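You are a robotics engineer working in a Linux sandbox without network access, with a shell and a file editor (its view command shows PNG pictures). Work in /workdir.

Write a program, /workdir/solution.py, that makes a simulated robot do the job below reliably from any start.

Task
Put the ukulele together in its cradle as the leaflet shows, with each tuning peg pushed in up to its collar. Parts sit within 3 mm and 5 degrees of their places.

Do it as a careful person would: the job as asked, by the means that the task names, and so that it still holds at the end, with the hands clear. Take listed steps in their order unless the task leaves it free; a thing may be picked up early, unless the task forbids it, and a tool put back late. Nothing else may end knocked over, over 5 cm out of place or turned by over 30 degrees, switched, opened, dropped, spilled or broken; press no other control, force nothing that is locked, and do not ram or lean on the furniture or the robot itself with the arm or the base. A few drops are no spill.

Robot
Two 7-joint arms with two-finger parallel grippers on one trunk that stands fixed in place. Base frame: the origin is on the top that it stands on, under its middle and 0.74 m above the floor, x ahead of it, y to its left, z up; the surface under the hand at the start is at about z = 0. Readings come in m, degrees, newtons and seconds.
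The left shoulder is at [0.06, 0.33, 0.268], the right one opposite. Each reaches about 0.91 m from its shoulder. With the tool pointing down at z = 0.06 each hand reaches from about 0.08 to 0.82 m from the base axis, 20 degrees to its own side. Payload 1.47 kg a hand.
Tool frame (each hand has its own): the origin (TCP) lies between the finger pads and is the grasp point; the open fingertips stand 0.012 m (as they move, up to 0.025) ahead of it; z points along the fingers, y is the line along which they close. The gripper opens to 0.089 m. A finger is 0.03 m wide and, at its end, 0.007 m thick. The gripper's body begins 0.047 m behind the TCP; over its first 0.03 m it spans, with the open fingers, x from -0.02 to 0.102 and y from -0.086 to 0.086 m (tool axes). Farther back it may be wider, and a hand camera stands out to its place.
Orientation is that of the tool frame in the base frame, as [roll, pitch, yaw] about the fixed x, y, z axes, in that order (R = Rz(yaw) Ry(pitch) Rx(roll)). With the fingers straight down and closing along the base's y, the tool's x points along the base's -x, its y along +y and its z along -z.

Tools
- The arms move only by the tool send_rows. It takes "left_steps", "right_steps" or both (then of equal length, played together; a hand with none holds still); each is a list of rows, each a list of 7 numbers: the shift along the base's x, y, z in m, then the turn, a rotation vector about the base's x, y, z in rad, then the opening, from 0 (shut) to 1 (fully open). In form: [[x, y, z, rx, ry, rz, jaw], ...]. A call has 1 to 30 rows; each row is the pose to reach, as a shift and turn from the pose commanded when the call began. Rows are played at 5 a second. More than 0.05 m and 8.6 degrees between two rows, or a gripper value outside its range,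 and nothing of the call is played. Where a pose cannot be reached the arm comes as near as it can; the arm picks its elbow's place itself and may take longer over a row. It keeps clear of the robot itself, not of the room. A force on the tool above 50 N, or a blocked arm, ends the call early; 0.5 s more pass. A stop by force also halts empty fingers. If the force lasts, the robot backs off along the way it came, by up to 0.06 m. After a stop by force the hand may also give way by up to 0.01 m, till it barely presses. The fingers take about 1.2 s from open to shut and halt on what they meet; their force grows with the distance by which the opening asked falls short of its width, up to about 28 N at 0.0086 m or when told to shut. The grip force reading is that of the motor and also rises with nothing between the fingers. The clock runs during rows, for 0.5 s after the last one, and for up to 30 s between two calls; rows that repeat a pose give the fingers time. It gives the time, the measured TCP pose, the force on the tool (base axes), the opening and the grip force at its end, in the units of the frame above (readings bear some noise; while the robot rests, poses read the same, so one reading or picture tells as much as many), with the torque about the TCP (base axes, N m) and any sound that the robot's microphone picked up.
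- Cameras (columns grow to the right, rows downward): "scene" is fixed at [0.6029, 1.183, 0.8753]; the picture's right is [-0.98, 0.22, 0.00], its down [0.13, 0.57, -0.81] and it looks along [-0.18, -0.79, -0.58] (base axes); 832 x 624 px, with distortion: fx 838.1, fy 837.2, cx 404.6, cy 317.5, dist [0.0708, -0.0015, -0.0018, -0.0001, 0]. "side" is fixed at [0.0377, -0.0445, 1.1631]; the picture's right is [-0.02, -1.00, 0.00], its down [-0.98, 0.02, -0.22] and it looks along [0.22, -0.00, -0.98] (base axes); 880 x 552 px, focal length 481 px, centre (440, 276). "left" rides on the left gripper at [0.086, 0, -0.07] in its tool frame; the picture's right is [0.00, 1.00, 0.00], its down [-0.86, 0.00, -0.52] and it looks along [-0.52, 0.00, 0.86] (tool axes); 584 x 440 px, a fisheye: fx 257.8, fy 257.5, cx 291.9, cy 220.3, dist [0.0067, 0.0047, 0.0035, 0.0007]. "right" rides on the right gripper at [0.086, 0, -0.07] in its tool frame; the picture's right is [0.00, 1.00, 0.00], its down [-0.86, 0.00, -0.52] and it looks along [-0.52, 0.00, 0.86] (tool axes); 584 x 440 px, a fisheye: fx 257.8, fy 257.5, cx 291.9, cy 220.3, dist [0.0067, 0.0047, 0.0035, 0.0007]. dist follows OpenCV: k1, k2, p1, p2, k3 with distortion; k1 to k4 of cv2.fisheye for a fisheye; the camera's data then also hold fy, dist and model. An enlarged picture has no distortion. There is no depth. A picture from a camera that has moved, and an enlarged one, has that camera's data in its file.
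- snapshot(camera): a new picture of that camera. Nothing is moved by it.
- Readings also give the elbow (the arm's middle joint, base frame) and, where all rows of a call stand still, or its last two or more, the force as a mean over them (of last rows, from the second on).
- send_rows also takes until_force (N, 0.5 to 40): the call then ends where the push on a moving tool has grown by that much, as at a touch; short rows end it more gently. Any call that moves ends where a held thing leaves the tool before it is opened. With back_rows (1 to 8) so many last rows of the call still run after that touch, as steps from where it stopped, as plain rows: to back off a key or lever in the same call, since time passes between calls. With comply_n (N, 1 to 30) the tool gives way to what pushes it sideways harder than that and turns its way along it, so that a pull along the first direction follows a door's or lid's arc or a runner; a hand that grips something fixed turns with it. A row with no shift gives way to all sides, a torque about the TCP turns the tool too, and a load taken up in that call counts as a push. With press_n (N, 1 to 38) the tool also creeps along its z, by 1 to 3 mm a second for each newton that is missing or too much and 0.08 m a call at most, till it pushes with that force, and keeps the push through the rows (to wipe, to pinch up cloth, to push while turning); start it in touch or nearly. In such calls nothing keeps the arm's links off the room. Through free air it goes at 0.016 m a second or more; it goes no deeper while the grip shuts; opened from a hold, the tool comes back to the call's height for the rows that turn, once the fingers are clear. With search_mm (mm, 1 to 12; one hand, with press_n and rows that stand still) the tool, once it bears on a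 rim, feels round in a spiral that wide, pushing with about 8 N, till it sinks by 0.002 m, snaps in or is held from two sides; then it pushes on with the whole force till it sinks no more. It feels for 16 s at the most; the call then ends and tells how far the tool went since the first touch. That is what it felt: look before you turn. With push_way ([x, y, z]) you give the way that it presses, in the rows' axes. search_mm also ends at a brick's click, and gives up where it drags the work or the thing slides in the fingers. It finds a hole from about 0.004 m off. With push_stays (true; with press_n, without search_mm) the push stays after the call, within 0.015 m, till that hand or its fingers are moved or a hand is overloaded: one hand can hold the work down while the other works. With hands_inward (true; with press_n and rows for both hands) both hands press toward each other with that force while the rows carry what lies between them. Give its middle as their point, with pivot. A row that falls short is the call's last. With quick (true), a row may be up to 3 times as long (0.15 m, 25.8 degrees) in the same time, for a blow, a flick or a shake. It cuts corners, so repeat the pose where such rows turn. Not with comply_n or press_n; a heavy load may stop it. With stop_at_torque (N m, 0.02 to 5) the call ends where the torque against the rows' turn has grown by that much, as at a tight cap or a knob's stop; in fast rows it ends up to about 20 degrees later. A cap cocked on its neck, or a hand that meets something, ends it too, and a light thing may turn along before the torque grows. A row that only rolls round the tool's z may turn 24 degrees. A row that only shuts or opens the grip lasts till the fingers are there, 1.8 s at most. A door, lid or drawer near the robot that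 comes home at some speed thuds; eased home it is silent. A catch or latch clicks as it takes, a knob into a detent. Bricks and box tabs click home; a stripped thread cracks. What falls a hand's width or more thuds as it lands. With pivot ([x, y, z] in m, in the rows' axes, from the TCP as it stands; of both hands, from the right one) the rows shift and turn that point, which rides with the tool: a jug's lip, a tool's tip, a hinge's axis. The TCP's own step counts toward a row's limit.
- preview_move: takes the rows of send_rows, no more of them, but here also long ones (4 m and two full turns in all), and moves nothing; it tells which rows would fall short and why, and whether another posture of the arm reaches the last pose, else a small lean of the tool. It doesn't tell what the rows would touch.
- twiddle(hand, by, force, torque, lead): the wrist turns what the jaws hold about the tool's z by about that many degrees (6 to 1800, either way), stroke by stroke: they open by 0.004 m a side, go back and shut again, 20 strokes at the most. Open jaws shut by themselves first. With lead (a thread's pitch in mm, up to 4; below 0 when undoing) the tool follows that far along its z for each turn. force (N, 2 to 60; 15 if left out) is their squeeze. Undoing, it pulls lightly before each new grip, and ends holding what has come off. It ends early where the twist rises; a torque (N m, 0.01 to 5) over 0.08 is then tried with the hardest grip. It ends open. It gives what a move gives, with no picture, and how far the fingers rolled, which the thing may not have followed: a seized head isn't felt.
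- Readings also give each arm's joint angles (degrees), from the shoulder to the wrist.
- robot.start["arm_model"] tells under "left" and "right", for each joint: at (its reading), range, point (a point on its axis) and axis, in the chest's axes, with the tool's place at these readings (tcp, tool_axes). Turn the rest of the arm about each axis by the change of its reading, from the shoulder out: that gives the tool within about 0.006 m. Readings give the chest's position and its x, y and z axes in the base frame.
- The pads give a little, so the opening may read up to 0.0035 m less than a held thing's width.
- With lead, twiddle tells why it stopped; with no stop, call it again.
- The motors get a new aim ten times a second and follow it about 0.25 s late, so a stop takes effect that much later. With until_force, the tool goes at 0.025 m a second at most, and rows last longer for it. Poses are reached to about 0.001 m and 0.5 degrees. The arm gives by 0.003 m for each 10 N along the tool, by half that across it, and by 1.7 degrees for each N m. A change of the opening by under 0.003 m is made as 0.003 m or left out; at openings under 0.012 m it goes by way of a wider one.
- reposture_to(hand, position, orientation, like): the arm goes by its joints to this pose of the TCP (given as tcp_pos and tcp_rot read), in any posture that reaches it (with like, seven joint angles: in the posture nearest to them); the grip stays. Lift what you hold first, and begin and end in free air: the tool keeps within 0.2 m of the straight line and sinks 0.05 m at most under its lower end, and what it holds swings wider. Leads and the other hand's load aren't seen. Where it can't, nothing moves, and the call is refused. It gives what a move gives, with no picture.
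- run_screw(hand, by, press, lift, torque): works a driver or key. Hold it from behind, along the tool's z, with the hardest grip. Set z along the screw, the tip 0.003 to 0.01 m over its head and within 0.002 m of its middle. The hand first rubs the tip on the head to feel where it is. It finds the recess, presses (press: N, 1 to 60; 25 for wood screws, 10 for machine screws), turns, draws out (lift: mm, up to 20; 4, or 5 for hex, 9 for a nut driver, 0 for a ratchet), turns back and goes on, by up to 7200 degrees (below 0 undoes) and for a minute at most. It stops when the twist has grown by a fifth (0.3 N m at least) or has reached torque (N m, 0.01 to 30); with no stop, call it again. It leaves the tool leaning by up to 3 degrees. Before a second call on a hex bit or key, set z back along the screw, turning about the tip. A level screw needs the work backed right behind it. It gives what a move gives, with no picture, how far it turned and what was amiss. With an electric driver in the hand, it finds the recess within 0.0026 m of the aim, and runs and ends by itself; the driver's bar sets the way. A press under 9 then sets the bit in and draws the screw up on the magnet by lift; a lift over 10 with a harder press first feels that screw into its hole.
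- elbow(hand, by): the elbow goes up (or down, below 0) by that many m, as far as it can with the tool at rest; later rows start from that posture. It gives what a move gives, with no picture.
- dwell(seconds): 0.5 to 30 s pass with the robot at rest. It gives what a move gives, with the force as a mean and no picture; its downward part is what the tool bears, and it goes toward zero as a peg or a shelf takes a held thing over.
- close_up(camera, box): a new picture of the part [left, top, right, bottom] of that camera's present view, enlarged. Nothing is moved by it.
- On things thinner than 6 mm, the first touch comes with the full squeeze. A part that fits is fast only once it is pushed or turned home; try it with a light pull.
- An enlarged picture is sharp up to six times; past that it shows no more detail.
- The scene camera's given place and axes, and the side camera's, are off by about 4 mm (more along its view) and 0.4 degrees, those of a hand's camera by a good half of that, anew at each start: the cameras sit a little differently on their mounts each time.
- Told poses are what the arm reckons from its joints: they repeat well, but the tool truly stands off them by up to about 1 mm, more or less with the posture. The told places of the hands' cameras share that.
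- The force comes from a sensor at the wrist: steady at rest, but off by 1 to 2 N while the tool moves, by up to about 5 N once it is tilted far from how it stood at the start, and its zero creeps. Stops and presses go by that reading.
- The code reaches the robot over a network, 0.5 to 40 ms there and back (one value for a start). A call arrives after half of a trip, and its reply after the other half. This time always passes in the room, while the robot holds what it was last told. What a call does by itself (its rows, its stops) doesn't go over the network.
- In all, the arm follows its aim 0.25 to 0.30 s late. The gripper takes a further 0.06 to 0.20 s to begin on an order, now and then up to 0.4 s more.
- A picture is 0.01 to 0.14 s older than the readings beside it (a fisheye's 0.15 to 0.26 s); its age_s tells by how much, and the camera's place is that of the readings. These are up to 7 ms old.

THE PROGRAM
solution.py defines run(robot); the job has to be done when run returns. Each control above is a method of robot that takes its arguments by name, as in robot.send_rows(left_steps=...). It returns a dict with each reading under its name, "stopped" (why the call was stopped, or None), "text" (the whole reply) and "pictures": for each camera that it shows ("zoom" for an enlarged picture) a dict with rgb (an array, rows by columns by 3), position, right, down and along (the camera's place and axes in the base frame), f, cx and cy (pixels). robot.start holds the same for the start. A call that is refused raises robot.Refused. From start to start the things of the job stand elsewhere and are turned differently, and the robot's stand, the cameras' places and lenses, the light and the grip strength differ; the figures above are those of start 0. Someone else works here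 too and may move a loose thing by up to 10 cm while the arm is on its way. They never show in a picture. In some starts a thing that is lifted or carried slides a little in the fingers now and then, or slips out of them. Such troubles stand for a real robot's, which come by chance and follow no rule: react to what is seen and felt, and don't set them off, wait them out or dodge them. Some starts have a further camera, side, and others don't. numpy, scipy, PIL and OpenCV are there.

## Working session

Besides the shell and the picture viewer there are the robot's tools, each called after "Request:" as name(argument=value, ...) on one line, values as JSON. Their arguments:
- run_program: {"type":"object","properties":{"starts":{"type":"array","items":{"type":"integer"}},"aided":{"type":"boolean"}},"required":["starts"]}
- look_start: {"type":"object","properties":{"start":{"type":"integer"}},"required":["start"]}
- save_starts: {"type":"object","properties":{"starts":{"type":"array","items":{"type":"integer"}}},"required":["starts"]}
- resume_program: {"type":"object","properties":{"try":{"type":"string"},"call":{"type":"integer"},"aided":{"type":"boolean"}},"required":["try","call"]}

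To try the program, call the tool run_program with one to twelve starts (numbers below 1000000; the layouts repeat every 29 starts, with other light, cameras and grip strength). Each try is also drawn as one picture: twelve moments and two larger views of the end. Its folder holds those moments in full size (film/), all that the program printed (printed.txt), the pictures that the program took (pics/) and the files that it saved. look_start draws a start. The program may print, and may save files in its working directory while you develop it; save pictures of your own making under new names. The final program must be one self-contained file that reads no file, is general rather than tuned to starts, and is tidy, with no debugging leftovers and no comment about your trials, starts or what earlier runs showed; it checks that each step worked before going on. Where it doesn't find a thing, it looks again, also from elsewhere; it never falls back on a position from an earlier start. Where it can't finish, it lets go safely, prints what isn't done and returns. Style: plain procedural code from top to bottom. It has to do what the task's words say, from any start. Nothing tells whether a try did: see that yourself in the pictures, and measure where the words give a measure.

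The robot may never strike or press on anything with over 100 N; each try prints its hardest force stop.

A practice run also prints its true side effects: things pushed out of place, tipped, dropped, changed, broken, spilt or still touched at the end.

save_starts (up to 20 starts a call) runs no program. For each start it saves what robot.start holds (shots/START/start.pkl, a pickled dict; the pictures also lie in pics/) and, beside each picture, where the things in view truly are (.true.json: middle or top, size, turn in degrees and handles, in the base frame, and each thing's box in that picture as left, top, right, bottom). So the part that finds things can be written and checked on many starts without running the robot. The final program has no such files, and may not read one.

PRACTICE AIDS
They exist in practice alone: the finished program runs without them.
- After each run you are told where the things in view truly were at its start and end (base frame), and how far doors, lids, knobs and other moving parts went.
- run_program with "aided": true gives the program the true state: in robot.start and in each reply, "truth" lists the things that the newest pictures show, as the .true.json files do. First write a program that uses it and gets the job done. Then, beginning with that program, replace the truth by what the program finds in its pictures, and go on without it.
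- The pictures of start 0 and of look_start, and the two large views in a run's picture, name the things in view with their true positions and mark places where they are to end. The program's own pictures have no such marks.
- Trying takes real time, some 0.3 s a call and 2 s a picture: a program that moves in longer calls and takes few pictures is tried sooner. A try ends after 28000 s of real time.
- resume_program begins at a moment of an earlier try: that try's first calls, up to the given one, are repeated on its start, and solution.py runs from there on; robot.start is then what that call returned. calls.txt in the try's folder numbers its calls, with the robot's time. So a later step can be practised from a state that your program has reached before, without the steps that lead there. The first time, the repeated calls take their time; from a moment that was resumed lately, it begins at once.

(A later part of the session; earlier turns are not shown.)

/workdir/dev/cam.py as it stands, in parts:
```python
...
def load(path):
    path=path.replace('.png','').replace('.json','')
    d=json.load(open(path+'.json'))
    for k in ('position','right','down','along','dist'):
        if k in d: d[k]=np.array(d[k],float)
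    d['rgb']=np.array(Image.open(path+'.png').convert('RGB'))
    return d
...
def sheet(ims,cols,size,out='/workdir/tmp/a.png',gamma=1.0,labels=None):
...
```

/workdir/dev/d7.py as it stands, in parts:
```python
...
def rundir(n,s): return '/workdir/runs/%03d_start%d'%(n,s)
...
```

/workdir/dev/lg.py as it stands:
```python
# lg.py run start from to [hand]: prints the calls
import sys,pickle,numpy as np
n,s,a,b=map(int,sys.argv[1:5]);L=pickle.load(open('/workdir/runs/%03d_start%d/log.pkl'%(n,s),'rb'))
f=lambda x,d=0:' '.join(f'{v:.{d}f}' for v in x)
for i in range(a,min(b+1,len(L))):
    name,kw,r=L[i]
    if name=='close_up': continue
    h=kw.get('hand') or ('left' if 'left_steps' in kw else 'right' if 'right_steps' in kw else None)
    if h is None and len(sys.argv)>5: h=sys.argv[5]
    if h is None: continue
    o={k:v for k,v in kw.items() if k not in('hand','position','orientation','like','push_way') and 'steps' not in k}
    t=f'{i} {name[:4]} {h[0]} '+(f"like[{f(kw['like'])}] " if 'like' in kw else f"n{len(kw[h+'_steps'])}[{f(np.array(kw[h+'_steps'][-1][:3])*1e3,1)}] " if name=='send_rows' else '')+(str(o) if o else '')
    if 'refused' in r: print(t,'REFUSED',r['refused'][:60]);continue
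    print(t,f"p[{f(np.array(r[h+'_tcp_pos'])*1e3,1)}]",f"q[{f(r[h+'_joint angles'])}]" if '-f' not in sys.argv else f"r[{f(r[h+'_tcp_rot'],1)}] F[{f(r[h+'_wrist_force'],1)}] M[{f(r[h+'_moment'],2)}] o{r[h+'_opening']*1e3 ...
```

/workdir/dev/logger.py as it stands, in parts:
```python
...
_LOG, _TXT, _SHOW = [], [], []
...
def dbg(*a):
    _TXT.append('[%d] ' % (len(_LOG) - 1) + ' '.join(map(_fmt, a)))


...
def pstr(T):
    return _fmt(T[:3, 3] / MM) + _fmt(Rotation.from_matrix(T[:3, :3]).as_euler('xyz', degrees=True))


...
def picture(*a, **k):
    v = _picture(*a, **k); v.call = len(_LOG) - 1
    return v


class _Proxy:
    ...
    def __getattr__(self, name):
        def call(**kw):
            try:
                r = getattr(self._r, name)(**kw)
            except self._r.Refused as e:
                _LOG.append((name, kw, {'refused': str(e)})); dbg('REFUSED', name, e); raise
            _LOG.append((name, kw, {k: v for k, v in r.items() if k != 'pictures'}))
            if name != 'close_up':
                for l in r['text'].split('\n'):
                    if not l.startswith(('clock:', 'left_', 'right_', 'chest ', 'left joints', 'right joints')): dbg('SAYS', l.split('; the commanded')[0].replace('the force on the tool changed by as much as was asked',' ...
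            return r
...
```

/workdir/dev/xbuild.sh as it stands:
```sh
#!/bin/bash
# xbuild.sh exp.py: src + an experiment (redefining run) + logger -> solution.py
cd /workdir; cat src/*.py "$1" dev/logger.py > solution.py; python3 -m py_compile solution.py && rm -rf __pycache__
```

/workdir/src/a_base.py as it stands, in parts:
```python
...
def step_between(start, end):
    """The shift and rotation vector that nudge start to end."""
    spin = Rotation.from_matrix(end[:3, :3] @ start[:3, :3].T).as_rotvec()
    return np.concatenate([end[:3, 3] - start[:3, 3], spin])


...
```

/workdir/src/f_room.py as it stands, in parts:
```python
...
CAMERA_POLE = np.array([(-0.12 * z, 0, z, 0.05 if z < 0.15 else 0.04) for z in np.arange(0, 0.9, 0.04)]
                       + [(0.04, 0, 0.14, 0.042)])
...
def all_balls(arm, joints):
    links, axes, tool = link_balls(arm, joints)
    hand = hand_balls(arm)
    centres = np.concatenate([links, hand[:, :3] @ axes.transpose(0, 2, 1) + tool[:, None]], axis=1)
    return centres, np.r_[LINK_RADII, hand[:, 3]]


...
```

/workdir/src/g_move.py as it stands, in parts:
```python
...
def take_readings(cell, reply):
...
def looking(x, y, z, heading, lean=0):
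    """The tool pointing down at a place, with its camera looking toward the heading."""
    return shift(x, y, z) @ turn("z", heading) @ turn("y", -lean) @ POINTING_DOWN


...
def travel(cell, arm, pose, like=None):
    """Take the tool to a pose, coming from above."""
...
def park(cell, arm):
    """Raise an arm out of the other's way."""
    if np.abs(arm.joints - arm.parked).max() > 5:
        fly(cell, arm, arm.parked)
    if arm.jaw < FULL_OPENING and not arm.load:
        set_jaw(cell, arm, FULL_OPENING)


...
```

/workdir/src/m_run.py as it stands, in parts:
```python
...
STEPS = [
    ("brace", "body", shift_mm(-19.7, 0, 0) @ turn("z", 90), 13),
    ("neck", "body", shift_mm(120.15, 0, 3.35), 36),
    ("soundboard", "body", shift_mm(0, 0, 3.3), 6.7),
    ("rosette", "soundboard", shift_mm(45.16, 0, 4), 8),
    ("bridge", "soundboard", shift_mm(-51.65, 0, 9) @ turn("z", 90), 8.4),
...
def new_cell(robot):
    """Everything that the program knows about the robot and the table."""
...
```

View /workdir/tmp/a.png

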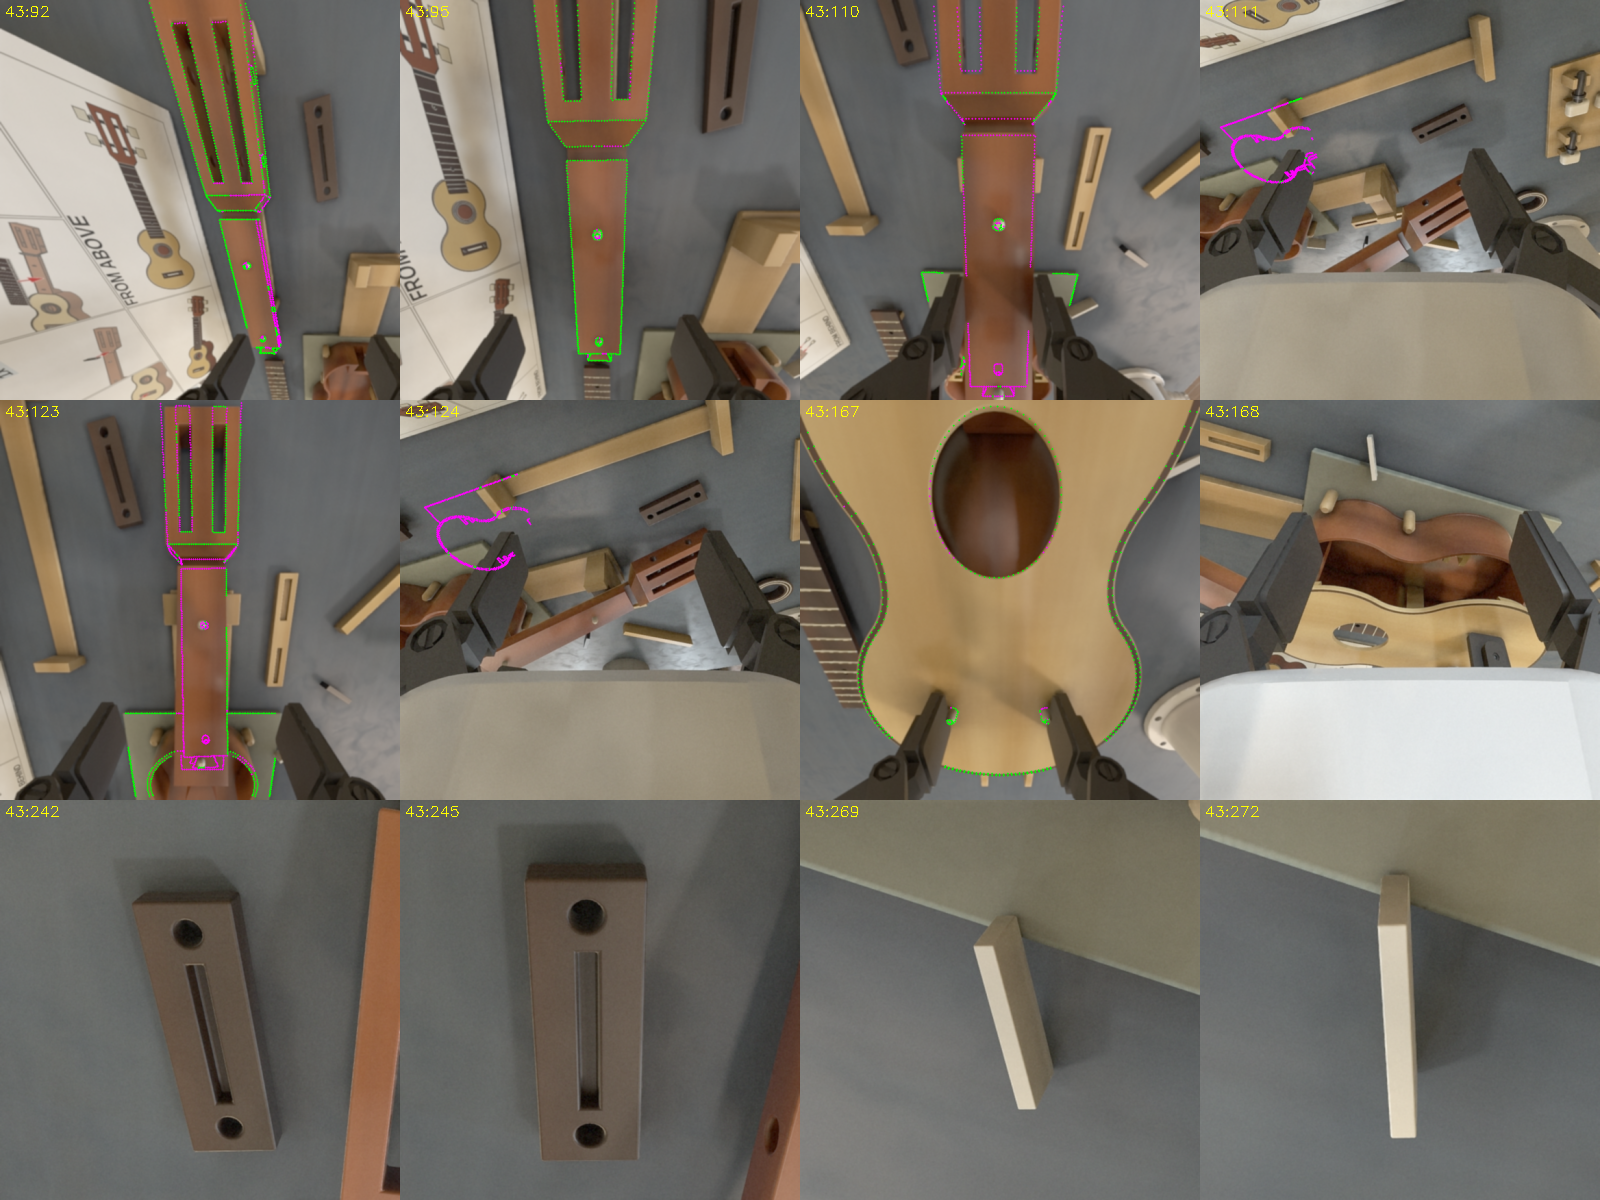

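```bash
cd /workdir/runs; for s in 39 46; do grep -vE 'found|settled|REFUSED|hand\): touch|flat|table' 013_start$s/dbg.txt | cut -c1-170 | uniq -f1; echo; done
```

```text
[50] calibrated left 0.92 [0.49 1.74 -1.57][0.26 0.09 0.08] [319.26 230.41 59.67][-0.07 -0.09 -89.81]
[64] calibrated right 0.9 [-3.41 -1.04 -1.87][-0.14 0.04 0.41] [320.52 230.42 59.66][0.06 -0.13 -90.15]
[64] plan brace left True 6.21 1.63 10 4.5 [6.42 -0.0 15.96][180.0 15.0 -0.0] [68.0 70.0 24.0 49.0 -13.0 53.0 148.0]
[73] SAYS left hand out of reach, approached as far as the arm can: row 1 (row 1: the arm would meet the other arm; short by 0.011 m and 0.0 degrees)
[73] TROUBLE the left arm did not arrive: None
[73] plan brace left True 6.21 1.63 10 4.5 [6.42 -0.0 15.96][180.0 15.0 -0.0] [68.0 70.0 24.0 49.0 -13.0 53.0 148.0]
[77] SAYS left hand out of reach, approached as far as the arm can: row 1 (row 1: the arm would meet the other arm; short by 0.012 m and 0.0 degrees)
[77] TROUBLE the left arm did not arrive: None
[77] plan brace left True 6.21 1.63 10 4.5 [6.42 -0.0 15.96][180.0 15.0 -0.0] [68.0 70.0 24.0 49.0 -13.0 53.0 148.0]
[81] SAYS left hand out of reach, approached as far as the arm can: row 1 (row 1: the arm would meet the other arm; short by 0.011 m and 0.0 degrees)
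[81] TROUBLE the left arm did not arrive: None
[81] plan neck right True 1.7 0.46 40.09 4.5 [85.0 0.0 13.84][180.0 0.0 -0.0] [52.0 26.0 -6.0 113.0 1.0 41.0 -132.0]
[92] locate neck 0.73 [518.82 55.84 42.99][0.68 1.55 178.14] moved [2.0 0.47]
[92] plan neck right True 1.29 0.46 40.09 4.5 [85.0 0.0 13.84][180.0 0.0 -0.0] [51.0 26.0 -5.0 112.0 1.0 41.0 -132.0]
[101] grasped 40.4 40.09 [-0.1 0.2 0.3]
[110] sight neck scores 0.66 0.93 0.58 host [0.09 -1.12 -0.24 -0.01 -0.02 -0.01] part [-0.61 0.71 -0.7 0.34 -0.32 -0.49]
[113] sight neck scores 0.0 0.94 0.46 host [-0.34 0.33 -0.47 0.08 -0.01 0.13] part [0.14 0.19 -0.32 -0.11 -0.08 -0.03]
[115] fed -0.26 [0.2 -0.3 1.3] [0.11 0.75 -0.26 -0.27 -0.22 0.24]
[116] pressed 5 0.04 [-0.8 0.4 4.8]
[117] pressed 12 0.14 [-2.8 -2.8 11.4]
[118] eased -0.36 [0.0 -0.6 1.5]
[123] sight neck scores 0.88 0.68 0.72 host [0.01 1.34 -0.76 0.02 -0.07 -0.08] part [-0.42 -0.49 0.75 0.07 0.06 -0.07]
[123] RESULT neck 0.72 [0.6 0.57 -0.58 0.0 -0.0 0.27]
[133] touch 0.04
[134] thumb 3 -0.06 [-0.2 -0.5 2.7]
[135] thumb 12 -0.16 [-1.1 -3.4 12.1]
[136] thumb 20 -0.16 [-2.1 -6.0 19.4]
[137] thumb 28 -0.16 [-3.0 -8.2 27.1]
[138] thumb 37 -0.26 [-3.9 -11.0 36.5]
[139] thumb 3 -0.06 [-0.2 -0.8 2.7]
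[144] sight neck scores 0.72 0.85 0.51 host [-0.26 2.33 -0.35 -0.14 0.08 0.49] part [-1.06 1.23 0.65 0.49 -0.08 -0.83]
[144] RESULT2 neck 0.51 [1.11 0.29 -0.58 0.15 -0.35 0.35]
[144] plan soundboard left True 6.22 0.0 62.2 4.5 [-51.65 0.0 20.33][180.0 0.0 -0.0] [-57.0 -3.0 20.0 154.0 12.0 33.0 96.0]
[156] locate soundboard 0.85 [283.92 543.4 20.65][5.5 3.89 144.12] moved [1.47 1.01]
[156] plan soundboard left True 5.83 0.0 62.2 4.5 [-51.65 0.0 20.33][180.0 0.0 -0.0] [-13.0 -3.0 -25.0 155.0 8.0 32.0 100.0]
[161] grasped 61.9 62.2 [-0.1 0.2 0.1]
[170] sight soundboard scores 0.0 0.86 0.6 host [0.0 0.0 0.0 0.0 0.0 0.0] part [-0.7 0.66 0.32 -0.07 -0.13 0.31]
[173] sight soundboard scores 0.55 0.71 0.75 host [-0.65 -0.0 0.04 0.01 0.01 0.26] part [0.3 0.25 0.38 0.14 -0.23 0.03]
[175] fed 0.03 [-0.2 0.4 0.4] [0.2 0.08 0.03 -0.16 0.11 -0.06]
[176] pressed 5 -0.08 [-1.9 0.5 3.6]
[177] pressed 12 -0.26 [-5.9 1.8 11.8]
[178] eased -0.28 [-1.7 0.5 3.2]
[183] sight soundboard scores 0.99 0.76 0.64 host [-1.21 0.0 -0.61 -0.03 0.02 0.35] part [-0.77 -0.21 0.22 -0.09 0.42 0.26]
[183] RESULT soundboard 0.64 [-0.76 0.77 0.43 -0.08 -0.37 -0.35]
[192] touch 0.99
[193] thumb 3 0.89 [-1.0 0.2 2.6]
[194] thumb 12 0.79 [-2.7 1.9 9.9]
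[195] thumb 20 0.59 [-6.3 0.2 17.7]
[196] thumb 28 0.49 [-9.4 1.8 27.4]
[197] thumb 37 0.19 [-10.7 3.5 34.5]
[198] thumb 3 -0.31 [0.1 0.1 2.4]
[203] sight soundboard scores 0.96 0.83 0.78 host [-1.26 0.15 -0.32 -0.0 0.04 0.36] part [-0.65 -0.65 0.66 0.1 0.21 -0.18]
[203] RESULT2 soundboard 0.78 [-0.5 0.61 -0.34 0.25 0.1 -0.19]
[203] plan rosette right True 2.7 1.06 57.8 4.5 [0.0 0.0 18.74][180.0 0.0 180.0] [2.0 25.0 0.0 120.0 1.0 35.0 128.0]
[214] locate rosette 0.91 [567.77 -308.35 10.84][-0.04 0.04 10.73] moved [2.61 2.18]
[214] plan rosette right True 2.3 1.06 57.8 4.5 [0.0 0.0 18.74][180.0 0.0 180.0] [2.0 25.0 0.0 120.0 -0.0 35.0 112.0]
[221] grasped 58.0 57.8 [0.0 0.6 0.7]
[231] sight rosette scores 0.81 0.69 0.64 host [-0.33 0.99 -0.24 0.02 -0.03 -0.07] part [0.55 0.86 -0.01 0.23 -0.28 0.0]
[234] sight rosette scores 0.83 0.8 0.71 host [-0.21 0.41 -0.23 0.0 -0.02 -0.0] part [0.85 -0.57 -1.31 -0.08 0.99 0.0]
[236] fed 0.18 [-0.6 0.1 0.6] [0.53 0.05 0.18 0.26 -0.0 -0.25]
[237] pressed 5 0.08 [-1.3 -1.8 4.0]
[238] pressed 12 -0.22 [-3.7 -5.3 13.3]
[239] eased -0.32 [-0.6 0.1 0.9]
[244] sight rosette scores 0.83 0.67 0.84 host [-0.23 1.0 -0.1 0.01 0.0 0.15] part [-0.75 -0.05 0.34 -0.15 0.36 -0.18]
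[244] RESULT rosette 0.84 [0.51 -0.6 -0.45 0.14 0.34 0.04]
[254] touch 0.04
[255] thumb 3 0.04 [-0.4 -0.5 2.3]
[256] thumb 12 -0.66 [-0.4 0.3 11.0]
[257] thumb 20 -0.46 [-0.4 -1.4 18.9]
[258] thumb 28 -0.76 [-0.4 -5.4 27.5]
[259] thumb 37 -35.66 [-11.2 -10.9 23.5]
[260] SAYS stops so far: 1, the hardest at 78 N
[260] SAYS stopped in row 1 (right hand): the force on the tool passed its limit at 78 N (the readings are from after the stop)
[260] thumb 3 -42.26 [-0.1 -2.1 8.2]
[261] SAYS stops so far: 1, the hardest at 78 N
[261] SAYS stopped in row 9 (right hand): the held thing left the tool
[262] SAYS stops so far: 1, the hardest at 78 N
[265] sight rosette scores 0.46 0.88 0.88 host [1.04 -0.31 0.03 0.0 0.01 -0.22] part [0.4 -1.22 0.55 0.15 0.06 0.07]
[265] RESULT2 rosette 0.88 [0.1 0.35 -0.58 0.16 -0.06 0.15]
[265] plan bridge left True 4.56 1.66 24 4.5 [0.0 0.0 20.37][180.0 0.0 180.0] [84.0 25.0 -1.0 122.0 4.0 34.0 24.0]
[266] SAYS stops so far: 1, the hardest at 78 N
[275] SAYS left hand out of reach, approached as far as the arm can: row 3 (row 3: the arm would meet the other arm; short by 0.004 m and 0.0 degrees)
[275] SAYS stops so far: 1, the hardest at 78 N
[275] TROUBLE the left arm did not arrive: None
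[275] plan bridge left True 4.16 1.66 24 4.5 [0.0 0.0 20.37][180.0 0.0 180.0] [84.0 25.0 -1.0 122.0 4.0 34.0 24.0]
[276] SAYS stops so far: 1, the hardest at 78 N
[281] SAYS left hand out of reach, approached as far as the arm can: row 3 (row 3: the arm would meet the other arm; short by 0.004 m and 0.0 degrees)
[281] SAYS stops so far: 1, the hardest at 78 N
[282] SAYS left hand out of reach, approached as far as the arm can: row 1 (row 1: the arm would meet the other arm; short by 0.018 m and 0.0 degrees)
[282] SAYS stops so far: 1, the hardest at 78 N
[282] TROUBLE the left arm did not arrive: None
[282] plan bridge left True 4.16 1.66 24 4.5 [0.0 0.0 20.37][180.0 0.0 180.0] [84.0 25.0 -1.0 122.0 4.0 34.0 24.0]
[283] SAYS stops so far: 1, the hardest at 78 N
[289] SAYS left hand out of reach, approached as far as the arm can: row 3 (row 3: the arm would meet the other arm; short by 0.004 m and 0.0 degrees)
[289] SAYS stops so far: 1, the hardest at 78 N
[290] SAYS left hand out of reach, approached as far as the arm can: row 1 (row 1: the arm would meet the other arm; short by 0.021 m and 0.0 degrees)
[290] SAYS stops so far: 1, the hardest at 78 N
[290] TROUBLE the left arm did not arrive: None
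[290] plan saddle left True 4.09 3.26 4 4.5 [10.0 -0.0 20.5][180.0 0.0 -0.0] [60.0 22.0 6.0 123.0 1.0 35.0 -156.0]
[291] SAYS stops so far: 1, the hardest at 78 N
[299] locate saddle 0.9 [262.07 -127.83 15.89][0.02 0.0 139.03] moved [2.04 2.4]
[299] plan saddle left True 3.74 2.3 4 4.5 [5.0 0.0 -34.5][0.0 0.0 0.0] [68.0 25.0 -2.0 122.0 2.0 34.0 -156.0]
[300] SAYS stops so far: 1, the hardest at 78 N
[306] grasped 4.0 4 [0.3 0.4 0.5]
[307] SAYS stops so far: 1, the hardest at 78 N
[316] SAYS left hand out of reach, approached as far as the arm can: row 3 (row 3: the arm would meet the other arm; short by 0.006 m and 7.0 degrees)
[316] SAYS stops so far: 1, the hardest at 78 N
[316] TROUBLE the left arm did not arrive: None
[316] real 630.58 cpu 99.32

[1] SAYS head pan, tilt: [7.4, 64.7]
[50] calibrated left 0.9 [0.08 1.3 -3.04][0.0 -0.4 -0.15] [319.36 130.09 60.29][-0.15 0.1 -90.07]
[51] SAYS head pan, tilt: [7.4, 64.7]
[64] calibrated right 0.9 [-2.77 2.36 -4.17][-0.08 0.12 0.12] [319.46 129.82 59.51][-0.08 0.04 -90.02]
[64] plan brace left True 3.32 1.06 10 4.5 [0.0 0.0 12.8][180.0 0.0 180.0] [73.0 39.0 1.0 96.0 -2.0 42.0 16.0]
[65] SAYS head pan, tilt: [7.4, 64.7]
[74] locate brace 0.82 [233.1 -249.17 16.09][-0.01 -0.02 120.26] moved [0.45 2.11]
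[74] plan brace left True 2.93 0.76 10 4.5 [0.0 0.0 10.8][180.0 0.0 180.0] [76.0 41.0 -3.0 94.0 3.0 46.0 12.0]
[75] SAYS head pan, tilt: [7.4, 64.7]
[80] grasped 10.0 10 [-0.2 0.3 0.5]
[81] SAYS head pan, tilt: [7.4, 64.7]
[89] sight brace scores 0.91 0.79 0.51 host [-0.03 0.2 0.33 0.03 0.06 -0.12] part [-0.18 0.46 -1.01 0.01 0.07 0.07]
[90] SAYS head pan, tilt: [7.4, 64.7]
[92] sight brace scores 0.9 0.76 0.75 host [-0.03 0.51 0.19 0.08 0.09 -0.16] part [-0.36 -0.36 1.04 0.39 -0.04 0.03]
[93] SAYS head pan, tilt: [7.4, 64.7]
[94] fed -0.65 [-0.3 -0.1 0.6] [0.01 -0.16 -0.65 0.12 -0.02 0.18]
[95] SAYS head pan, tilt: [7.4, 64.7]
[95] pressed 5 -0.75 [-1.5 0.2 3.9]
[96] SAYS head pan, tilt: [7.4, 64.7]
[96] pressed 12 -0.85 [-4.2 0.3 10.8]
[97] SAYS head pan, tilt: [7.4, 64.7]
[97] eased -0.75 [-0.2 -0.1 0.6]
[98] SAYS head pan, tilt: [7.4, 64.7]
[102] sight brace scores 0.85 0.74 0.8 host [0.84 0.04 0.42 0.0 0.09 -0.11] part [1.02 0.69 0.23 0.57 0.05 -0.2]
[102] RESULT brace 0.8 [-0.16 0.22 -0.44 -0.64 0.04 0.14]
[103] SAYS head pan, tilt: [7.4, 64.7]
[108] touch -0.41
[109] SAYS head pan, tilt: [7.4, 64.7]
[109] thumb 3 -0.41 [-1.2 1.0 2.8]
[110] SAYS head pan, tilt: [7.4, 64.7]
[110] thumb 12 -0.51 [-4.2 1.1 11.9]
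[111] SAYS head pan, tilt: [7.4, 64.7]
[111] thumb 20 -0.61 [-5.5 3.9 19.3]
[112] SAYS head pan, tilt: [7.4, 64.7]
[112] thumb 28 -0.71 [-7.1 4.9 27.6]
[113] SAYS head pan, tilt: [7.4, 64.7]
[113] thumb 37 -0.71 [-10.5 7.1 35.5]
[114] SAYS head pan, tilt: [7.4, 64.7]
[114] thumb 3 -0.51 [-0.5 0.4 3.2]
[115] SAYS head pan, tilt: [7.4, 64.7]
[119] sight brace scores 0.85 0.87 0.97 host [0.61 -0.07 0.53 -0.0 0.09 -0.14] part [1.51 -0.31 -1.01 -0.23 -0.3 0.11]
[119] RESULT2 brace 0.97 [0.84 0.39 0.48 -0.23 0.21 0.03]
[119] plan neck left True 1.31 0.46 40.09 4.5 [85.0 0.0 13.84][180.0 0.0 -0.0] [44.0 35.0 2.0 97.0 -1.0 49.0 -44.0]
[120] SAYS head pan, tilt: [7.4, 64.7]
[128] locate neck 0.75 [474.89 -10.78 49.85][0.06 0.1 -90.09] moved [1.57 0.58]
[128] plan neck left True 0.9 0.46 40.09 4.5 [85.0 0.0 13.84][180.0 0.0 -0.0] [45.0 35.0 0.0 97.0 -0.0 49.0 -44.0]
[129] SAYS head pan, tilt: [7.4, 64.7]
[137] grasped 40.4 40.09 [-0.4 0.2 0.8]
[138] SAYS head pan, tilt: [7.4, 64.7]
[146] sight neck scores 0.97 0.85 0.57 host [0.14 1.03 0.4 -0.06 0.01 -0.05] part [-0.81 -0.54 -2.29 -0.73 -6.5 0.22]
[147] SAYS head pan, tilt: [7.4, 64.7]
[149] sight neck scores 0.98 0.85 0.59 host [0.45 0.91 0.3 -0.05 0.0 -0.05] part [0.58 -0.55 -2.35 -0.26 -1.26 0.02]
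[150] SAYS head pan, tilt: [7.4, 64.7]
[151] fed 16.36 [0.1 -1.2 1.4] [0.54 -0.47 16.36 -0.29 -0.22 -0.07]
[152] SAYS head pan, tilt: [7.4, 64.7]
[152] pressed 5 16.26 [-0.7 0.2 4.5]
[153] SAYS head pan, tilt: [7.4, 64.7]
[153] pressed 12 15.18 [-0.7 0.3 10.6]
[154] SAYS head pan, tilt: [7.4, 64.7]
[154] eased 15.66 [-0.4 -0.1 1.4]
[155] SAYS head pan, tilt: [7.4, 64.7]
[159] sight neck scores 0.75 0.85 0.38 host [0.49 0.82 0.47 -0.05 0.12 0.09] part [-4.29 5.92 0.0 3.29 -3.68 -0.87]
[159] RESULT neck 0.38 [-4.32 -6.25 -0.91 3.25 3.66 1.26]
[160] SAYS head pan, tilt: [7.4, 64.7]
[165] TROUBLE the left arm did not arrive: None
[165] plan neck left True 1.33 0.46 40.09 4.5 [85.0 0.0 13.84][180.0 0.0 180.0] [55.0 15.0 2.0 125.0 -1.0 40.0 148.0]
[166] SAYS head pan, tilt: [7.4, 64.7]
[167] TROUBLE the left arm did not arrive: None
[167] plan neck left True 1.33 0.46 40.09 4.5 [85.0 0.0 13.84][180.0 0.0 180.0] [55.0 15.0 2.0 125.0 -1.0 40.0 148.0]
[168] SAYS head pan, tilt: [7.4, 64.7]
[176] locate neck 0.27 [318.02 7.98 65.45][0.52 4.22 -89.51] moved [3.04 4.29]
[176] TROUBLE the neck is not where it was seen
[176] plan soundboard left True 5.92 0.0 62.2 4.5 [-51.65 0.0 20.33][180.0 0.0 180.0] [-19.0 -5.0 -14.0 160.0 6.0 27.0 68.0]
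[177] SAYS head pan, tilt: [7.4, 64.7]
[184] locate soundboard 0.82 [337.65 438.57 21.76][-1.93 -5.79 -72.28] moved [1.68 1.66]
[184] plan soundboard left True 5.5 0.0 62.2 4.5 [-51.65 0.0 20.33][180.0 0.0 180.0] [-43.0 -4.0 10.0 159.0 12.0 29.0 64.0]
[185] SAYS head pan, tilt: [7.4, 64.7]
[193] grasped 62.0 62.2 [-1.0 -0.6 3.2]
[194] SAYS head pan, tilt: [7.4, 64.7]
[202] sight soundboard scores 0.78 0.68 0.52 host [1.28 0.78 -0.76 -0.48 0.09 -0.04] part [-0.45 0.23 0.74 1.06 0.28 0.06]
[203] SAYS head pan, tilt: [7.4, 64.7]
[205] sight soundboard scores 0.9 0.63 0.22 host [-0.2 0.14 0.26 0.03 -0.06 -0.09] part [1.17 -0.18 1.51 -0.35 1.44 0.21]
[206] SAYS head pan, tilt: [7.4, 64.7]
[207] fed 9.89 [0.0 -4.1 -10.4] [1.41 0.29 9.89 0.4 -0.33 0.17]
[208] SAYS head pan, tilt: [7.4, 64.7]
[208] wiggled 9.87 [0.9 -5.8 -11.1] [0.4 -0.19 9.87 0.2 -0.33 0.27]
[209] SAYS head pan, tilt: [7.4, 64.7]
[209] fed 9.87 [0.4 -5.5 -11.5] [0.4 -0.19 9.87 0.2 -0.33 0.27]
[210] SAYS head pan, tilt: [7.4, 64.7]
[210] wiggled 9.68 [0.9 -4.8 -11.3] [0.3 -0.05 9.68 0.3 -0.33 0.27]
[211] SAYS head pan, tilt: [7.4, 64.7]
[211] fed 9.68 [0.4 -5.4 -11.7] [0.2 -0.05 9.68 0.3 -0.33 0.27]
[212] SAYS head pan, tilt: [7.4, 64.7]
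[212] wiggled 8.05 [1.6 -5.7 -11.4] [0.86 -0.66 8.05 -0.01 -0.23 0.27]
[213] SAYS head pan, tilt: [7.4, 64.7]
[213] pressed 5 7.44 [-1.1 -7.0 -7.1]
[214] SAYS head pan, tilt: [7.4, 64.7]
[214] pressed 12 6.93 [-2.3 -4.9 -0.7]
[215] SAYS head pan, tilt: [7.4, 64.7]
[215] eased 7.14 [2.6 -7.6 -10.8]
[216] SAYS head pan, tilt: [7.4, 64.7]
[220] sight soundboard scores 0.69 0.89 0.21 host [-0.11 -0.25 0.17 0.07 0.04 -0.08] part [-2.09 0.03 2.05 -0.94 1.82 -0.62]
[220] RESULT soundboard 0.21 [1.75 -0.01 -1.91 1.01 1.78 0.67]
[221] SAYS head pan, tilt: [7.4, 64.7]
[230] TROUBLE the left arm did not arrive: None
[230] plan soundboard right True 2.87 0.0 62.2 4.5 [-51.65 0.0 20.33][180.0 0.0 180.0] [65.0 29.0 -3.0 102.0 2.0 49.0 -28.0]
[231] SAYS head pan, tilt: [7.4, 64.7]
[231] TROUBLE the left arm did not arrive: None
[231] plan soundboard right True 2.87 0.0 62.2 4.5 [-51.65 0.0 20.33][180.0 0.0 180.0] [65.0 29.0 -3.0 102.0 2.0 49.0 -28.0]
[232] SAYS head pan, tilt: [7.4, 64.7]
[244] locate soundboard 0.59 [320.12 127.43 75.75][1.24 -8.25 -89.87] moved [12.7 8.35]
[244] plan soundboard right True 2.2 0.0 62.2 4.5 [-51.65 0.0 20.33][180.0 0.0 180.0] [68.0 34.0 -4.0 93.0 -3.0 61.0 -24.0]
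[245] SAYS head pan, tilt: [7.4, 64.7]
[252] grasped 62.0 62.2 [2.2 -0.3 3.0]
[253] SAYS head pan, tilt: [7.4, 64.7]
[258] sight soundboard scores 0.72 0.5 0.53 host [-0.23 1.72 -0.53 -0.22 -0.08 0.02] part [-1.33 -0.32 -0.65 0.0 -2.36 -0.81]
[259] SAYS head pan, tilt: [7.4, 64.7]
[261] sight soundboard scores 0.97 0.65 0.22 host [-0.01 0.08 -0.43 -0.12 0.01 -0.0] part [-0.14 0.08 -0.12 0.15 -1.55 0.34]
[262] SAYS head pan, tilt: [7.4, 64.7]
[263] fed 9.61 [0.2 0.1 -1.0] [0.32 0.5 9.61 0.01 -0.06 0.08]
[264] SAYS head pan, tilt: [7.4, 64.7]
[264] wiggled 8.1 [0.7 -2.6 -0.6] [0.2 -1.04 8.1 -0.09 0.04 -0.01]
[265] SAYS head pan, tilt: [7.4, 64.7]
[265] fed 8.11 [0.6 -1.7 -1.2] [0.22 -1.1 8.11 0.01 -0.06 0.08]
[266] SAYS head pan, tilt: [7.4, 64.7]
[266] wiggled 7.71 [0.4 -2.8 -0.7] [0.16 -1.1 7.71 0.02 0.14 -0.01]
[267] SAYS head pan, tilt: [7.4, 64.7]
[267] fed 7.72 [0.6 -0.5 -1.4] [0.15 -1.16 7.72 0.12 0.14 0.09]
[268] SAYS head pan, tilt: [7.4, 64.7]
[268] wiggled 7.6 [-0.6 -2.8 -1.7] [-0.12 -1.44 7.6 -0.08 0.34 0.11]
[269] SAYS head pan, tilt: [7.4, 64.7]
[269] pressed 5 7.51 [-1.9 -4.6 1.5]
[270] SAYS head pan, tilt: [7.4, 64.7]
[270] pressed 12 7.11 [-3.5 -8.8 8.6]
[271] SAYS head pan, tilt: [7.4, 64.7]
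[271] eased 7.11 [-1.4 -3.7 -0.4]
[272] SAYS head pan, tilt: [7.4, 64.7]
[276] sight soundboard scores 0.75 0.71 0.24 host [-0.33 1.76 -0.53 -0.22 0.01 -0.16] part [-2.58 0.65 -3.37 3.1 -2.99 -1.63]
[276] RESULT soundboard 0.24 [4.5 0.98 3.26 -2.99 -2.88 2.01]
[277] SAYS head pan, tilt: [7.4, 64.7]
[284] touch 10.99
[285] SAYS head pan, tilt: [7.4, 64.7]
[285] thumb 3 10.99 [-0.3 0.2 -0.7]
[286] SAYS head pan, tilt: [7.4, 64.7]
[286] thumb 12 10.29 [-1.0 -0.5 8.0]
[287] SAYS head pan, tilt: [7.4, 64.7]
[287] thumb 20 9.59 [-1.9 -2.5 15.6]
[288] SAYS head pan, tilt: [7.4, 64.7]
[288] thumb 28 8.49 [-2.4 -2.7 21.7]
[289] SAYS head pan, tilt: [7.4, 64.7]
[289] thumb 37 8.09 [-3.7 -4.6 32.2]
[290] SAYS head pan, tilt: [7.4, 64.7]
[290] SAYS stops so far: 1, the hardest at 50 N
[290] SAYS stopped in row 3 (right hand): the force on the tool passed its limit at 50 N (the readings are from after the stop)
[290] thumb 3 7.79 [0.2 -0.6 -0.5]
[291] SAYS head pan, tilt: [7.4, 64.7]
[291] SAYS stops so far: 1, the hardest at 50 N
[292] SAYS head pan, tilt: [7.4, 64.7]
[292] SAYS stops so far: 1, the hardest at 50 N
[293] SAYS head pan, tilt: [7.4, 64.7]
[293] SAYS stops so far: 1, the hardest at 50 N
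[295] sight soundboard scores 0.81 0.68 0.27 host [0.24 0.12 -0.41 -0.02 0.04 -0.01] part [-1.12 6.84 -2.0 1.52 0.43 1.15]
[295] RESULT2 soundboard 0.27 [6.96 -1.37 2.39 0.47 1.54 -1.15]
[295] plan rosette right True 2.35 1.06 57.8 4.5 [0.0 0.0 18.74][180.0 0.0 180.0] [-18.0 25.0 -1.0 120.0 -2.0 37.0 148.0]
[296] SAYS head pan, tilt: [7.4, 64.7]
[296] SAYS stops so far: 1, the hardest at 50 N
[297] SAYS head pan, tilt: [7.4, 64.7]
[297] SAYS stops so far: 1, the hardest at 50 N
[298] SAYS head pan, tilt: [7.4, 64.7]
[298] SAYS stops so far: 1, the hardest at 50 N
[299] SAYS head pan, tilt: [7.4, 64.7]
[299] SAYS stops so far: 1, the hardest at 50 N
[300] SAYS head pan, tilt: [7.4, 64.7]
[300] SAYS stops so far: 1, the hardest at 50 N
[302] SAYS head pan, tilt: [7.4, 64.7]
[302] SAYS stops so far: 1, the hardest at 50 N
[303] SAYS head pan, tilt: [7.4, 64.7]
[303] SAYS stops so far: 1, the hardest at 50 N
[304] locate rosette 0.7 [535.21 -488.58 11.16][-0.01 -0.04 0.72] moved [1.16 2.01]
[304] plan rosette right True 2.32 1.06 57.8 4.5 [0.0 0.0 18.74][180.0 0.0 180.0] [-21.0 24.0 2.0 122.0 -2.0 34.0 132.0]
[305] SAYS head pan, tilt: [7.4, 64.7]
[305] SAYS stops so far: 1, the hardest at 50 N
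[306] SAYS head pan, tilt: [7.4, 64.7]
[306] SAYS stops so far: 1, the hardest at 50 N
[307] SAYS head pan, tilt: [7.4, 64.7]
[307] SAYS stops so far: 1, the hardest at 50 N
[308] SAYS head pan, tilt: [7.4, 64.7]
[308] SAYS stops so far: 1, the hardest at 50 N
[309] SAYS head pan, tilt: [7.4, 64.7]
[309] SAYS stops so far: 1, the hardest at 50 N
[309] grasped 57.6 57.8 [0.1 0.0 1.0]
[310] SAYS head pan, tilt: [7.4, 64.7]
[310] SAYS stops so far: 1, the hardest at 50 N
[311] SAYS head pan, tilt: [7.4, 64.7]
[311] SAYS stops so far: 1, the hardest at 50 N
[312] SAYS head pan, tilt: [7.4, 64.7]
[312] SAYS stops so far: 1, the hardest at 50 N
[313] SAYS head pan, tilt: [7.4, 64.7]
[313] SAYS stops so far: 1, the hardest at 50 N
[314] SAYS head pan, tilt: [7.4, 64.7]
[314] SAYS stops so far: 1, the hardest at 50 N
[315] SAYS head pan, tilt: [7.4, 64.7]
[315] SAYS stops so far: 1, the hardest at 50 N
[316] SAYS head pan, tilt: [7.4, 64.7]
[316] SAYS stops so far: 1, the hardest at 50 N
[318] sight rosette scores 0.16 0.15 0.91 host [0.46 0.24 0.0 0.0 0.0 -0.18] part [-0.92 -0.64 0.85 -0.22 0.13 -0.0]
[319] SAYS head pan, tilt: [7.4, 64.7]
[319] SAYS stops so far: 1, the hardest at 50 N
[319] TROUBLE the right arm did not arrive: None
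[319] real 562.84 cpu 97.35
```

```bash
cd /workdir/dev && sed -i "s/'left joints', 'right joints'))/'left joints', 'right joints', 'head pan', 'stops so far'))/" logger.py
cat > k3.py <<'E'
from live import *
import pickle
print([(s,[k for k in pickle.load(open(f'/workdir/shots/{s}/start.pkl','rb')) if 'head' in k]) for s in range(29) if any('head' in k for k in pickle.load(open(f'/workdir/shots/{s}/start.pkl','rb')))])
for s in (43,39):
  L=pickle.load(open(rundir(13,s)+'/log.pkl','rb'));cell=new_cell(Record(start=L[0][2]))
  for i,(n,kw,r) in enumerate(L):
    if 'would meet' in r.get('text',''):
        take_readings(cell,r);a=cell.arms[0];c,rad=all_balls(a,a.joints);o=cell.arms[1];c2,r2=all_balls(o,o.joints)
        B={'other':np.c_[c2[0],r2],'pole':CAMERA_POLE,'stand':np.array([(*o.shoulder[:2],z,.055) for z in np.linspace(0,.268,6)])}
        out=[]
        for k,b in B.items():
            d=cdist(c[0],b[:,:3])-b[:,3]-rad[:,None];ij=np.unravel_index(d.argmin(),d.shape);out.append(f'{k} {d.min()*1e3:.0f} {tuple(map(int,ij))}')
        print(s,i,pstr(a.tool),a.joints.round(),round(a.opening),out)
for s in (43,39,46):
  L=pickle.load(open(rundir(13,s)+'/log.pkl','rb'));g=[int(l[1:].split(']')[0]) for l in open(rundir(13,s)+'/dbg.txt') if 'grasped 40' in l or 'grasped 6' in l and '62.2' in l]
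  for i in g[:2]:
    h='left' if 'left_steps' in L[i][1] else 'right'
    print(s,i,[(L[k][2][h+'_mean force'],L[k][2][h+'_moment']) for k in (i-2,i+1,i+2)],L[i][2][h+'_tcp_rot'],L[i][2][h+'_grasp_force'])
E
python3 k3.py; python3 - <<'E'
from cam import *
from PIL import Image
ims=[np.array(Image.open(sorted(glob.glob(f'/workdir/runs/013_start{s}/film/*'))[k]).convert('RGB')) for s,k in ((46,0),(39,0),(39,-3))]
sheet(ims,3,600)
E
```

```text
[(8, ['head pan, tilt']), (10, ['head pan, tilt']), (12, ['head pan, tilt']), (21, ['head pan, tilt']), (22, ['head pan, tilt']), (25, ['head pan, tilt'])]
43 75 [150.8, -149.6, 183.3][180.0, -0.1, -27.5] [ 63.   6.  17. 117.  -2.  57.  54.] 89 ['other 107 (10, 0)', 'pole 90 (5, 12)', 'stand 56 (16, 4)']
43 81 [151.3, -149.7, 183.3][180.0, -0.1, -27.4] [ 63.   6.  16. 117.  -2.  57.  54.] 89 ['other 108 (10, 0)', 'pole 90 (5, 12)', 'stand 56 (16, 4)']
43 87 [151.3, -149.7, 183.3][180.0, -0.1, -27.4] [ 63.   6.  16. 117.  -2.  57.  54.] 89 ['other 108 (10, 0)', 'pole 90 (5, 12)', 'stand 56 (16, 4)']
39 73 [198.7, -362.6, 133.1][-176.7, 15.9, 66.8] [ 59.  47.  25.  71.  -7.  54. 145.] 89 ['other 97 (9, 0)', 'pole 137 (2, 10)', 'stand 7 (14, 3)']
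39 77 [199.5, -361.2, 132.1][-177.0, 15.2, 67.3] [ 60.  47.  24.  71.  -7.  54. 146.] 89 ['other 95 (9, 0)', 'pole 135 (2, 10)', 'stand 6 (14, 3)']
39 81 [198.9, -362.5, 131.8][-177.0, 15.2, 66.8] [ 60.  48.  24.  71.  -7.  54. 145.] 89 ['other 95 (9, 0)', 'pole 134 (2, 10)', 'stand 5 (14, 3)']
39 275 [118.0, -164.7, 131.3][178.3, 0.7, -56.4] [ 81.  12.   2. 119.   2.  49.  25.] 89 ['other 81 (9, 0)', 'pole 63 (5, 11)', 'stand 46 (16, 3)']
39 281 [117.2, -164.8, 131.1][178.5, 1.1, -56.3] [ 80.  12.   3. 118.   2.  50.  25.] 89 ['other 80 (9, 0)', 'pole 64 (5, 11)', 'stand 45 (16, 3)']
39 282 [117.3, -164.8, 125.5][178.4, 1.1, -56.3] [ 80.  13.   3. 119.   2.  49.  25.] 89 ['other 81 (9, 0)', 'pole 63 (5, 11)', 'stand 45 (16, 3)']
39 289 [118.1, -165.3, 130.8][178.2, 0.8, -56.4] [ 78.  12.   4. 119.   1.  49.  25.] 89 ['other 81 (9, 0)', 'pole 65 (5, 11)', 'stand 45 (16, 3)']
39 290 [118.4, -164.9, 127.4][178.2, 0.8, -56.4] [ 78.  12.   4. 119.   1.  48.  25.] 89 ['other 81 (9, 0)', 'pole 65 (5, 11)', 'stand 45 (16, 3)']
39 316 [127.4, -169.6, 142.7][178.3, 0.3, -68.3] [ 79.  12.   2. 117.   2.  51.  12.] 4 ['other 81 (9, 0)', 'pole 70 (5, 11)', 'stand 41 (12, 4)']
43 102 [([0.21, -0.01, -0.36], [-0.02, 0.03, -0.01]), ([0.06, 0.06, -1.5], [0.04, 0.01, 0.0]), ([-0.08, 0.01, -1.16], [0.04, 0.0, -0.01])] [-179.8, 0.0, -90.2] 27.0
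43 158 [([0.15, 0.06, -0.32], [-0.02, 0.03, -0.01]), ([-0.24, -0.03, -0.57], [-0.02, -0.04, 0.0]), ([0.16, 0.21, -0.3], [-0.08, 0.05, -0.01])] [-173.4, 1.2, 138.3] 27.0
39 101 [([0.07, 0.21, 0.1], [-0.01, 0.03, 0.0]), ([0.11, 0.19, -1.07], [-0.05, -0.02, 0.0]), ([-0.21, 0.09, -0.74], [0.0, -0.03, -0.01])] [-179.3, 1.9, 177.7] 26.7
39 161 [([-0.12, 0.09, 0.36], [-0.01, -0.03, 0.02]), ([-0.01, 0.05, -0.28], [-0.01, -0.01, 0.0]), ([-0.14, -0.08, -0.02], [-0.03, 0.0, 0.01])] [-174.4, 3.8, 144.2] 26.9
46 137 [([-0.18, -0.08, 0.21], [0.0, -0.02, 0.0]), ([-0.02, -0.05, -0.95], [0.03, 0.01, -0.01]), ([-0.28, 0.04, -0.78], [0.06, 0.0, 0.0])] [-179.9, 0.2, -90.1] 28.1
46 193 [([-0.29, -0.17, 0.15], [0.01, -0.04, 0.01]), ([-0.34, 0.02, -0.2], [0.02, -0.03, 0.0]), ([-0.51, -0.09, -0.1], [0.04, -0.04, 0.0])] [-178.4, 5.7, 107.8] 26.6
```

View /workdir/tmp/a.png

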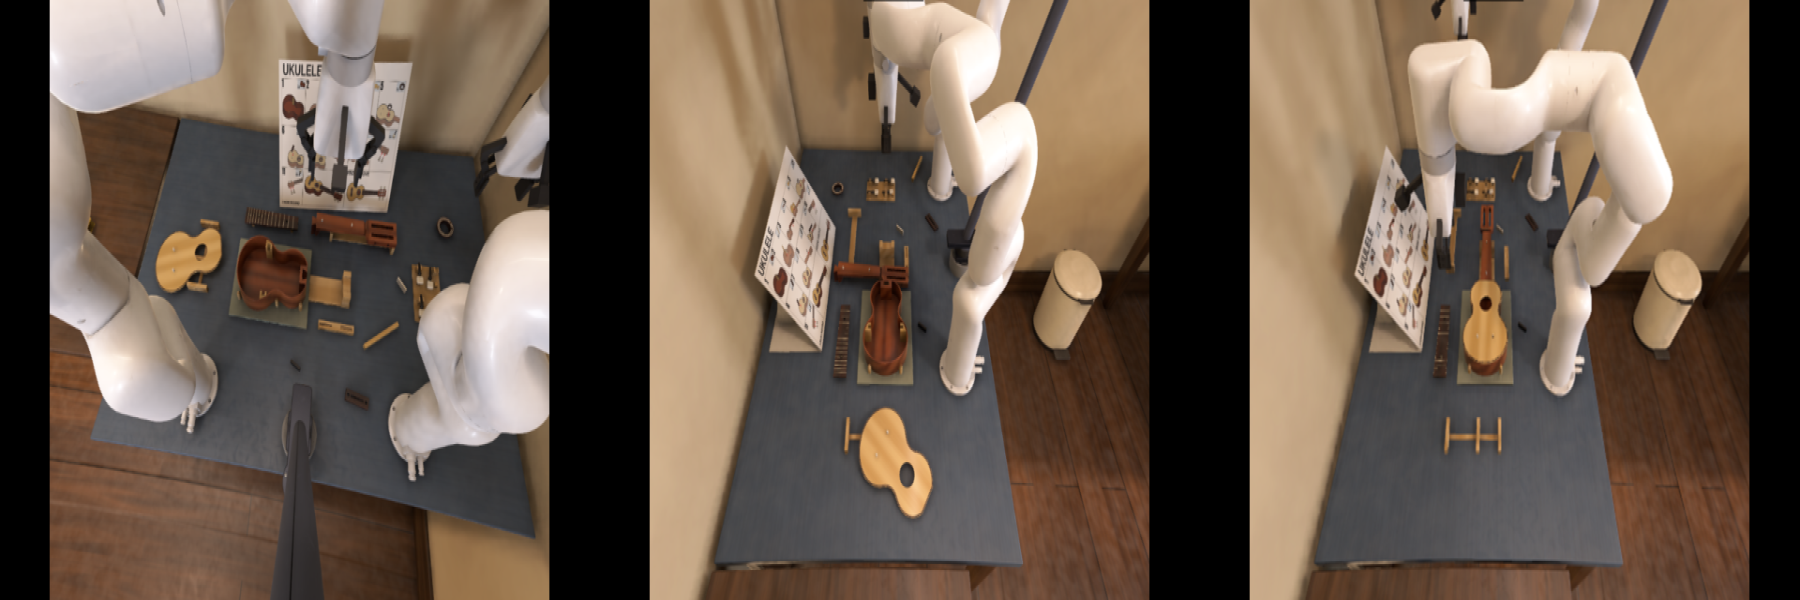

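```bash
cd /workdir && cat > tmp/x2.py <<'E'


def run(robot):
    cell = new_cell(robot); L, R = cell.arms
    cell.far[0] = .77
    park(cell, L); park(cell, R)
    travel(cell, R, looking(.33, -.25, .36, 90, 50))
    for hd in (0, 90, 180, 270, 45, 135):
        travel(cell, L, looking(.33, .12, .25, hd))
        picture(cell, R)
    park(cell, R)
    def probe(a, start, end, tag):
        rows = [[*map(float, step_between(a.tool, p)), 1.0] for p in (start, end)]
        try:
            r = robot._r.preview_move(**{a.name + '_steps': rows})
            _LOG.append(('probe', dict(hand=a.name, start=start, end=end, tag=tag, joints=a.joints), dict(r)))
        except robot.Refused as e:
            dbg(tag, e)
    for hd in range(0, 360, 30):
        travel(cell, L, looking(.25, -.08, .14, hd))
        for z in (.03, .08, .14, .22):
            probe(L, looking(.2, -.1, z, hd), looking(.088, -.284, z, hd), 'base')
            for y in (.06, 0, -.06):
                probe(L, looking(.25, y, z, hd), looking(.03, y, z, hd), 'pole')
    park(cell, L)
    for hd in range(0, 360, 30):
        travel(cell, R, looking(.36, -.2, .14, hd))
        for z in (.03, .14):
            probe(R, looking(.36, -.2, z, hd), looking(.12, -.304, z, hd), 'own')
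E
dev/xbuild.sh tmp/x2.py
```

```text
(no output)
```

Request:
run_program(starts=[29], aided=true)

```text
start 29: the program ran to its end; ended at 133 s after 293 calls; force stops 0; side effects: none; picture: runs/014_start29/film.png
truly, at the start (base frame, m): spruce brace middle [0.685, -0.192, 0.008], turned -144.0 degrees; ukulele neck middle [0.475, -0.097, 0.03], turned -90.0 degrees; spruce soundboard middle [0.273, 0.451, 0.022], turned 96.0 degrees; rosette ring middle [0.186, -0.296, 0.006], turned 147.0 degrees; ukulele bridge middle [0.288, -0.179, 0.005], turned -45.0 degrees; fretboard middle [0.48, 0.209, 0.017], turned -90.0 degrees; white saddle middle [0.095, 0.086, 0.008], turned -119.0 degrees; black string guide middle [0.126, -0.068, 0.008], turned 131.0 degrees; tuning peg middle [0.317, -0.348, 0.011], turned -85.0 degrees; tuning peg middle [0.394, -0.332, 0.02], turned -90.0 degrees; tuning peg middle [0.314, -0.389, 0.02], turned -87.0 degrees; tuning peg middle [0.394, -0.388, 0.02], turned -90.0 degrees; leaflet middle [0.617, 0.118, 0.133], turned -90.0 degrees; ukulele body middle [0.32, 0.18, 0.034], turned -90.0 degrees
truly, at the end (base frame, m): spruce brace middle [0.685, -0.192, 0.008], turned -144.0 degrees; ukulele neck middle [0.475, -0.097, 0.03], turned -90.0 degrees; spruce soundboard middle [0.273, 0.451, 0.022], turned 96.0 degrees; rosette ring middle [0.186, -0.296, 0.006], turned 147.0 degrees; ukulele bridge middle [0.288, -0.179, 0.005], turned -45.0 degrees; fretboard middle [0.48, 0.209, 0.017], turned -90.0 degrees; white saddle middle [0.095, 0.086, 0.008], turned -119.0 degrees; black string guide middle [0.126, -0.068, 0.008], turned 131.0 degrees; tuning peg middle [0.317, -0.348, 0.011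], turned -85.0 degrees; tuning peg middle [0.394, -0.332, 0.02], turned -90.0 degrees; tuning peg middle [0.314, -0.389, 0.02], turned -87.0 degrees; tuning peg middle [0.394, -0.388, 0.02], turned -90.0 degrees; ukulele body middle [0.32, 0.18, 0.034], turned -90.0 degrees; leaflet middle [0.617, 0.118, 0.133], turned -90.0 degrees
```

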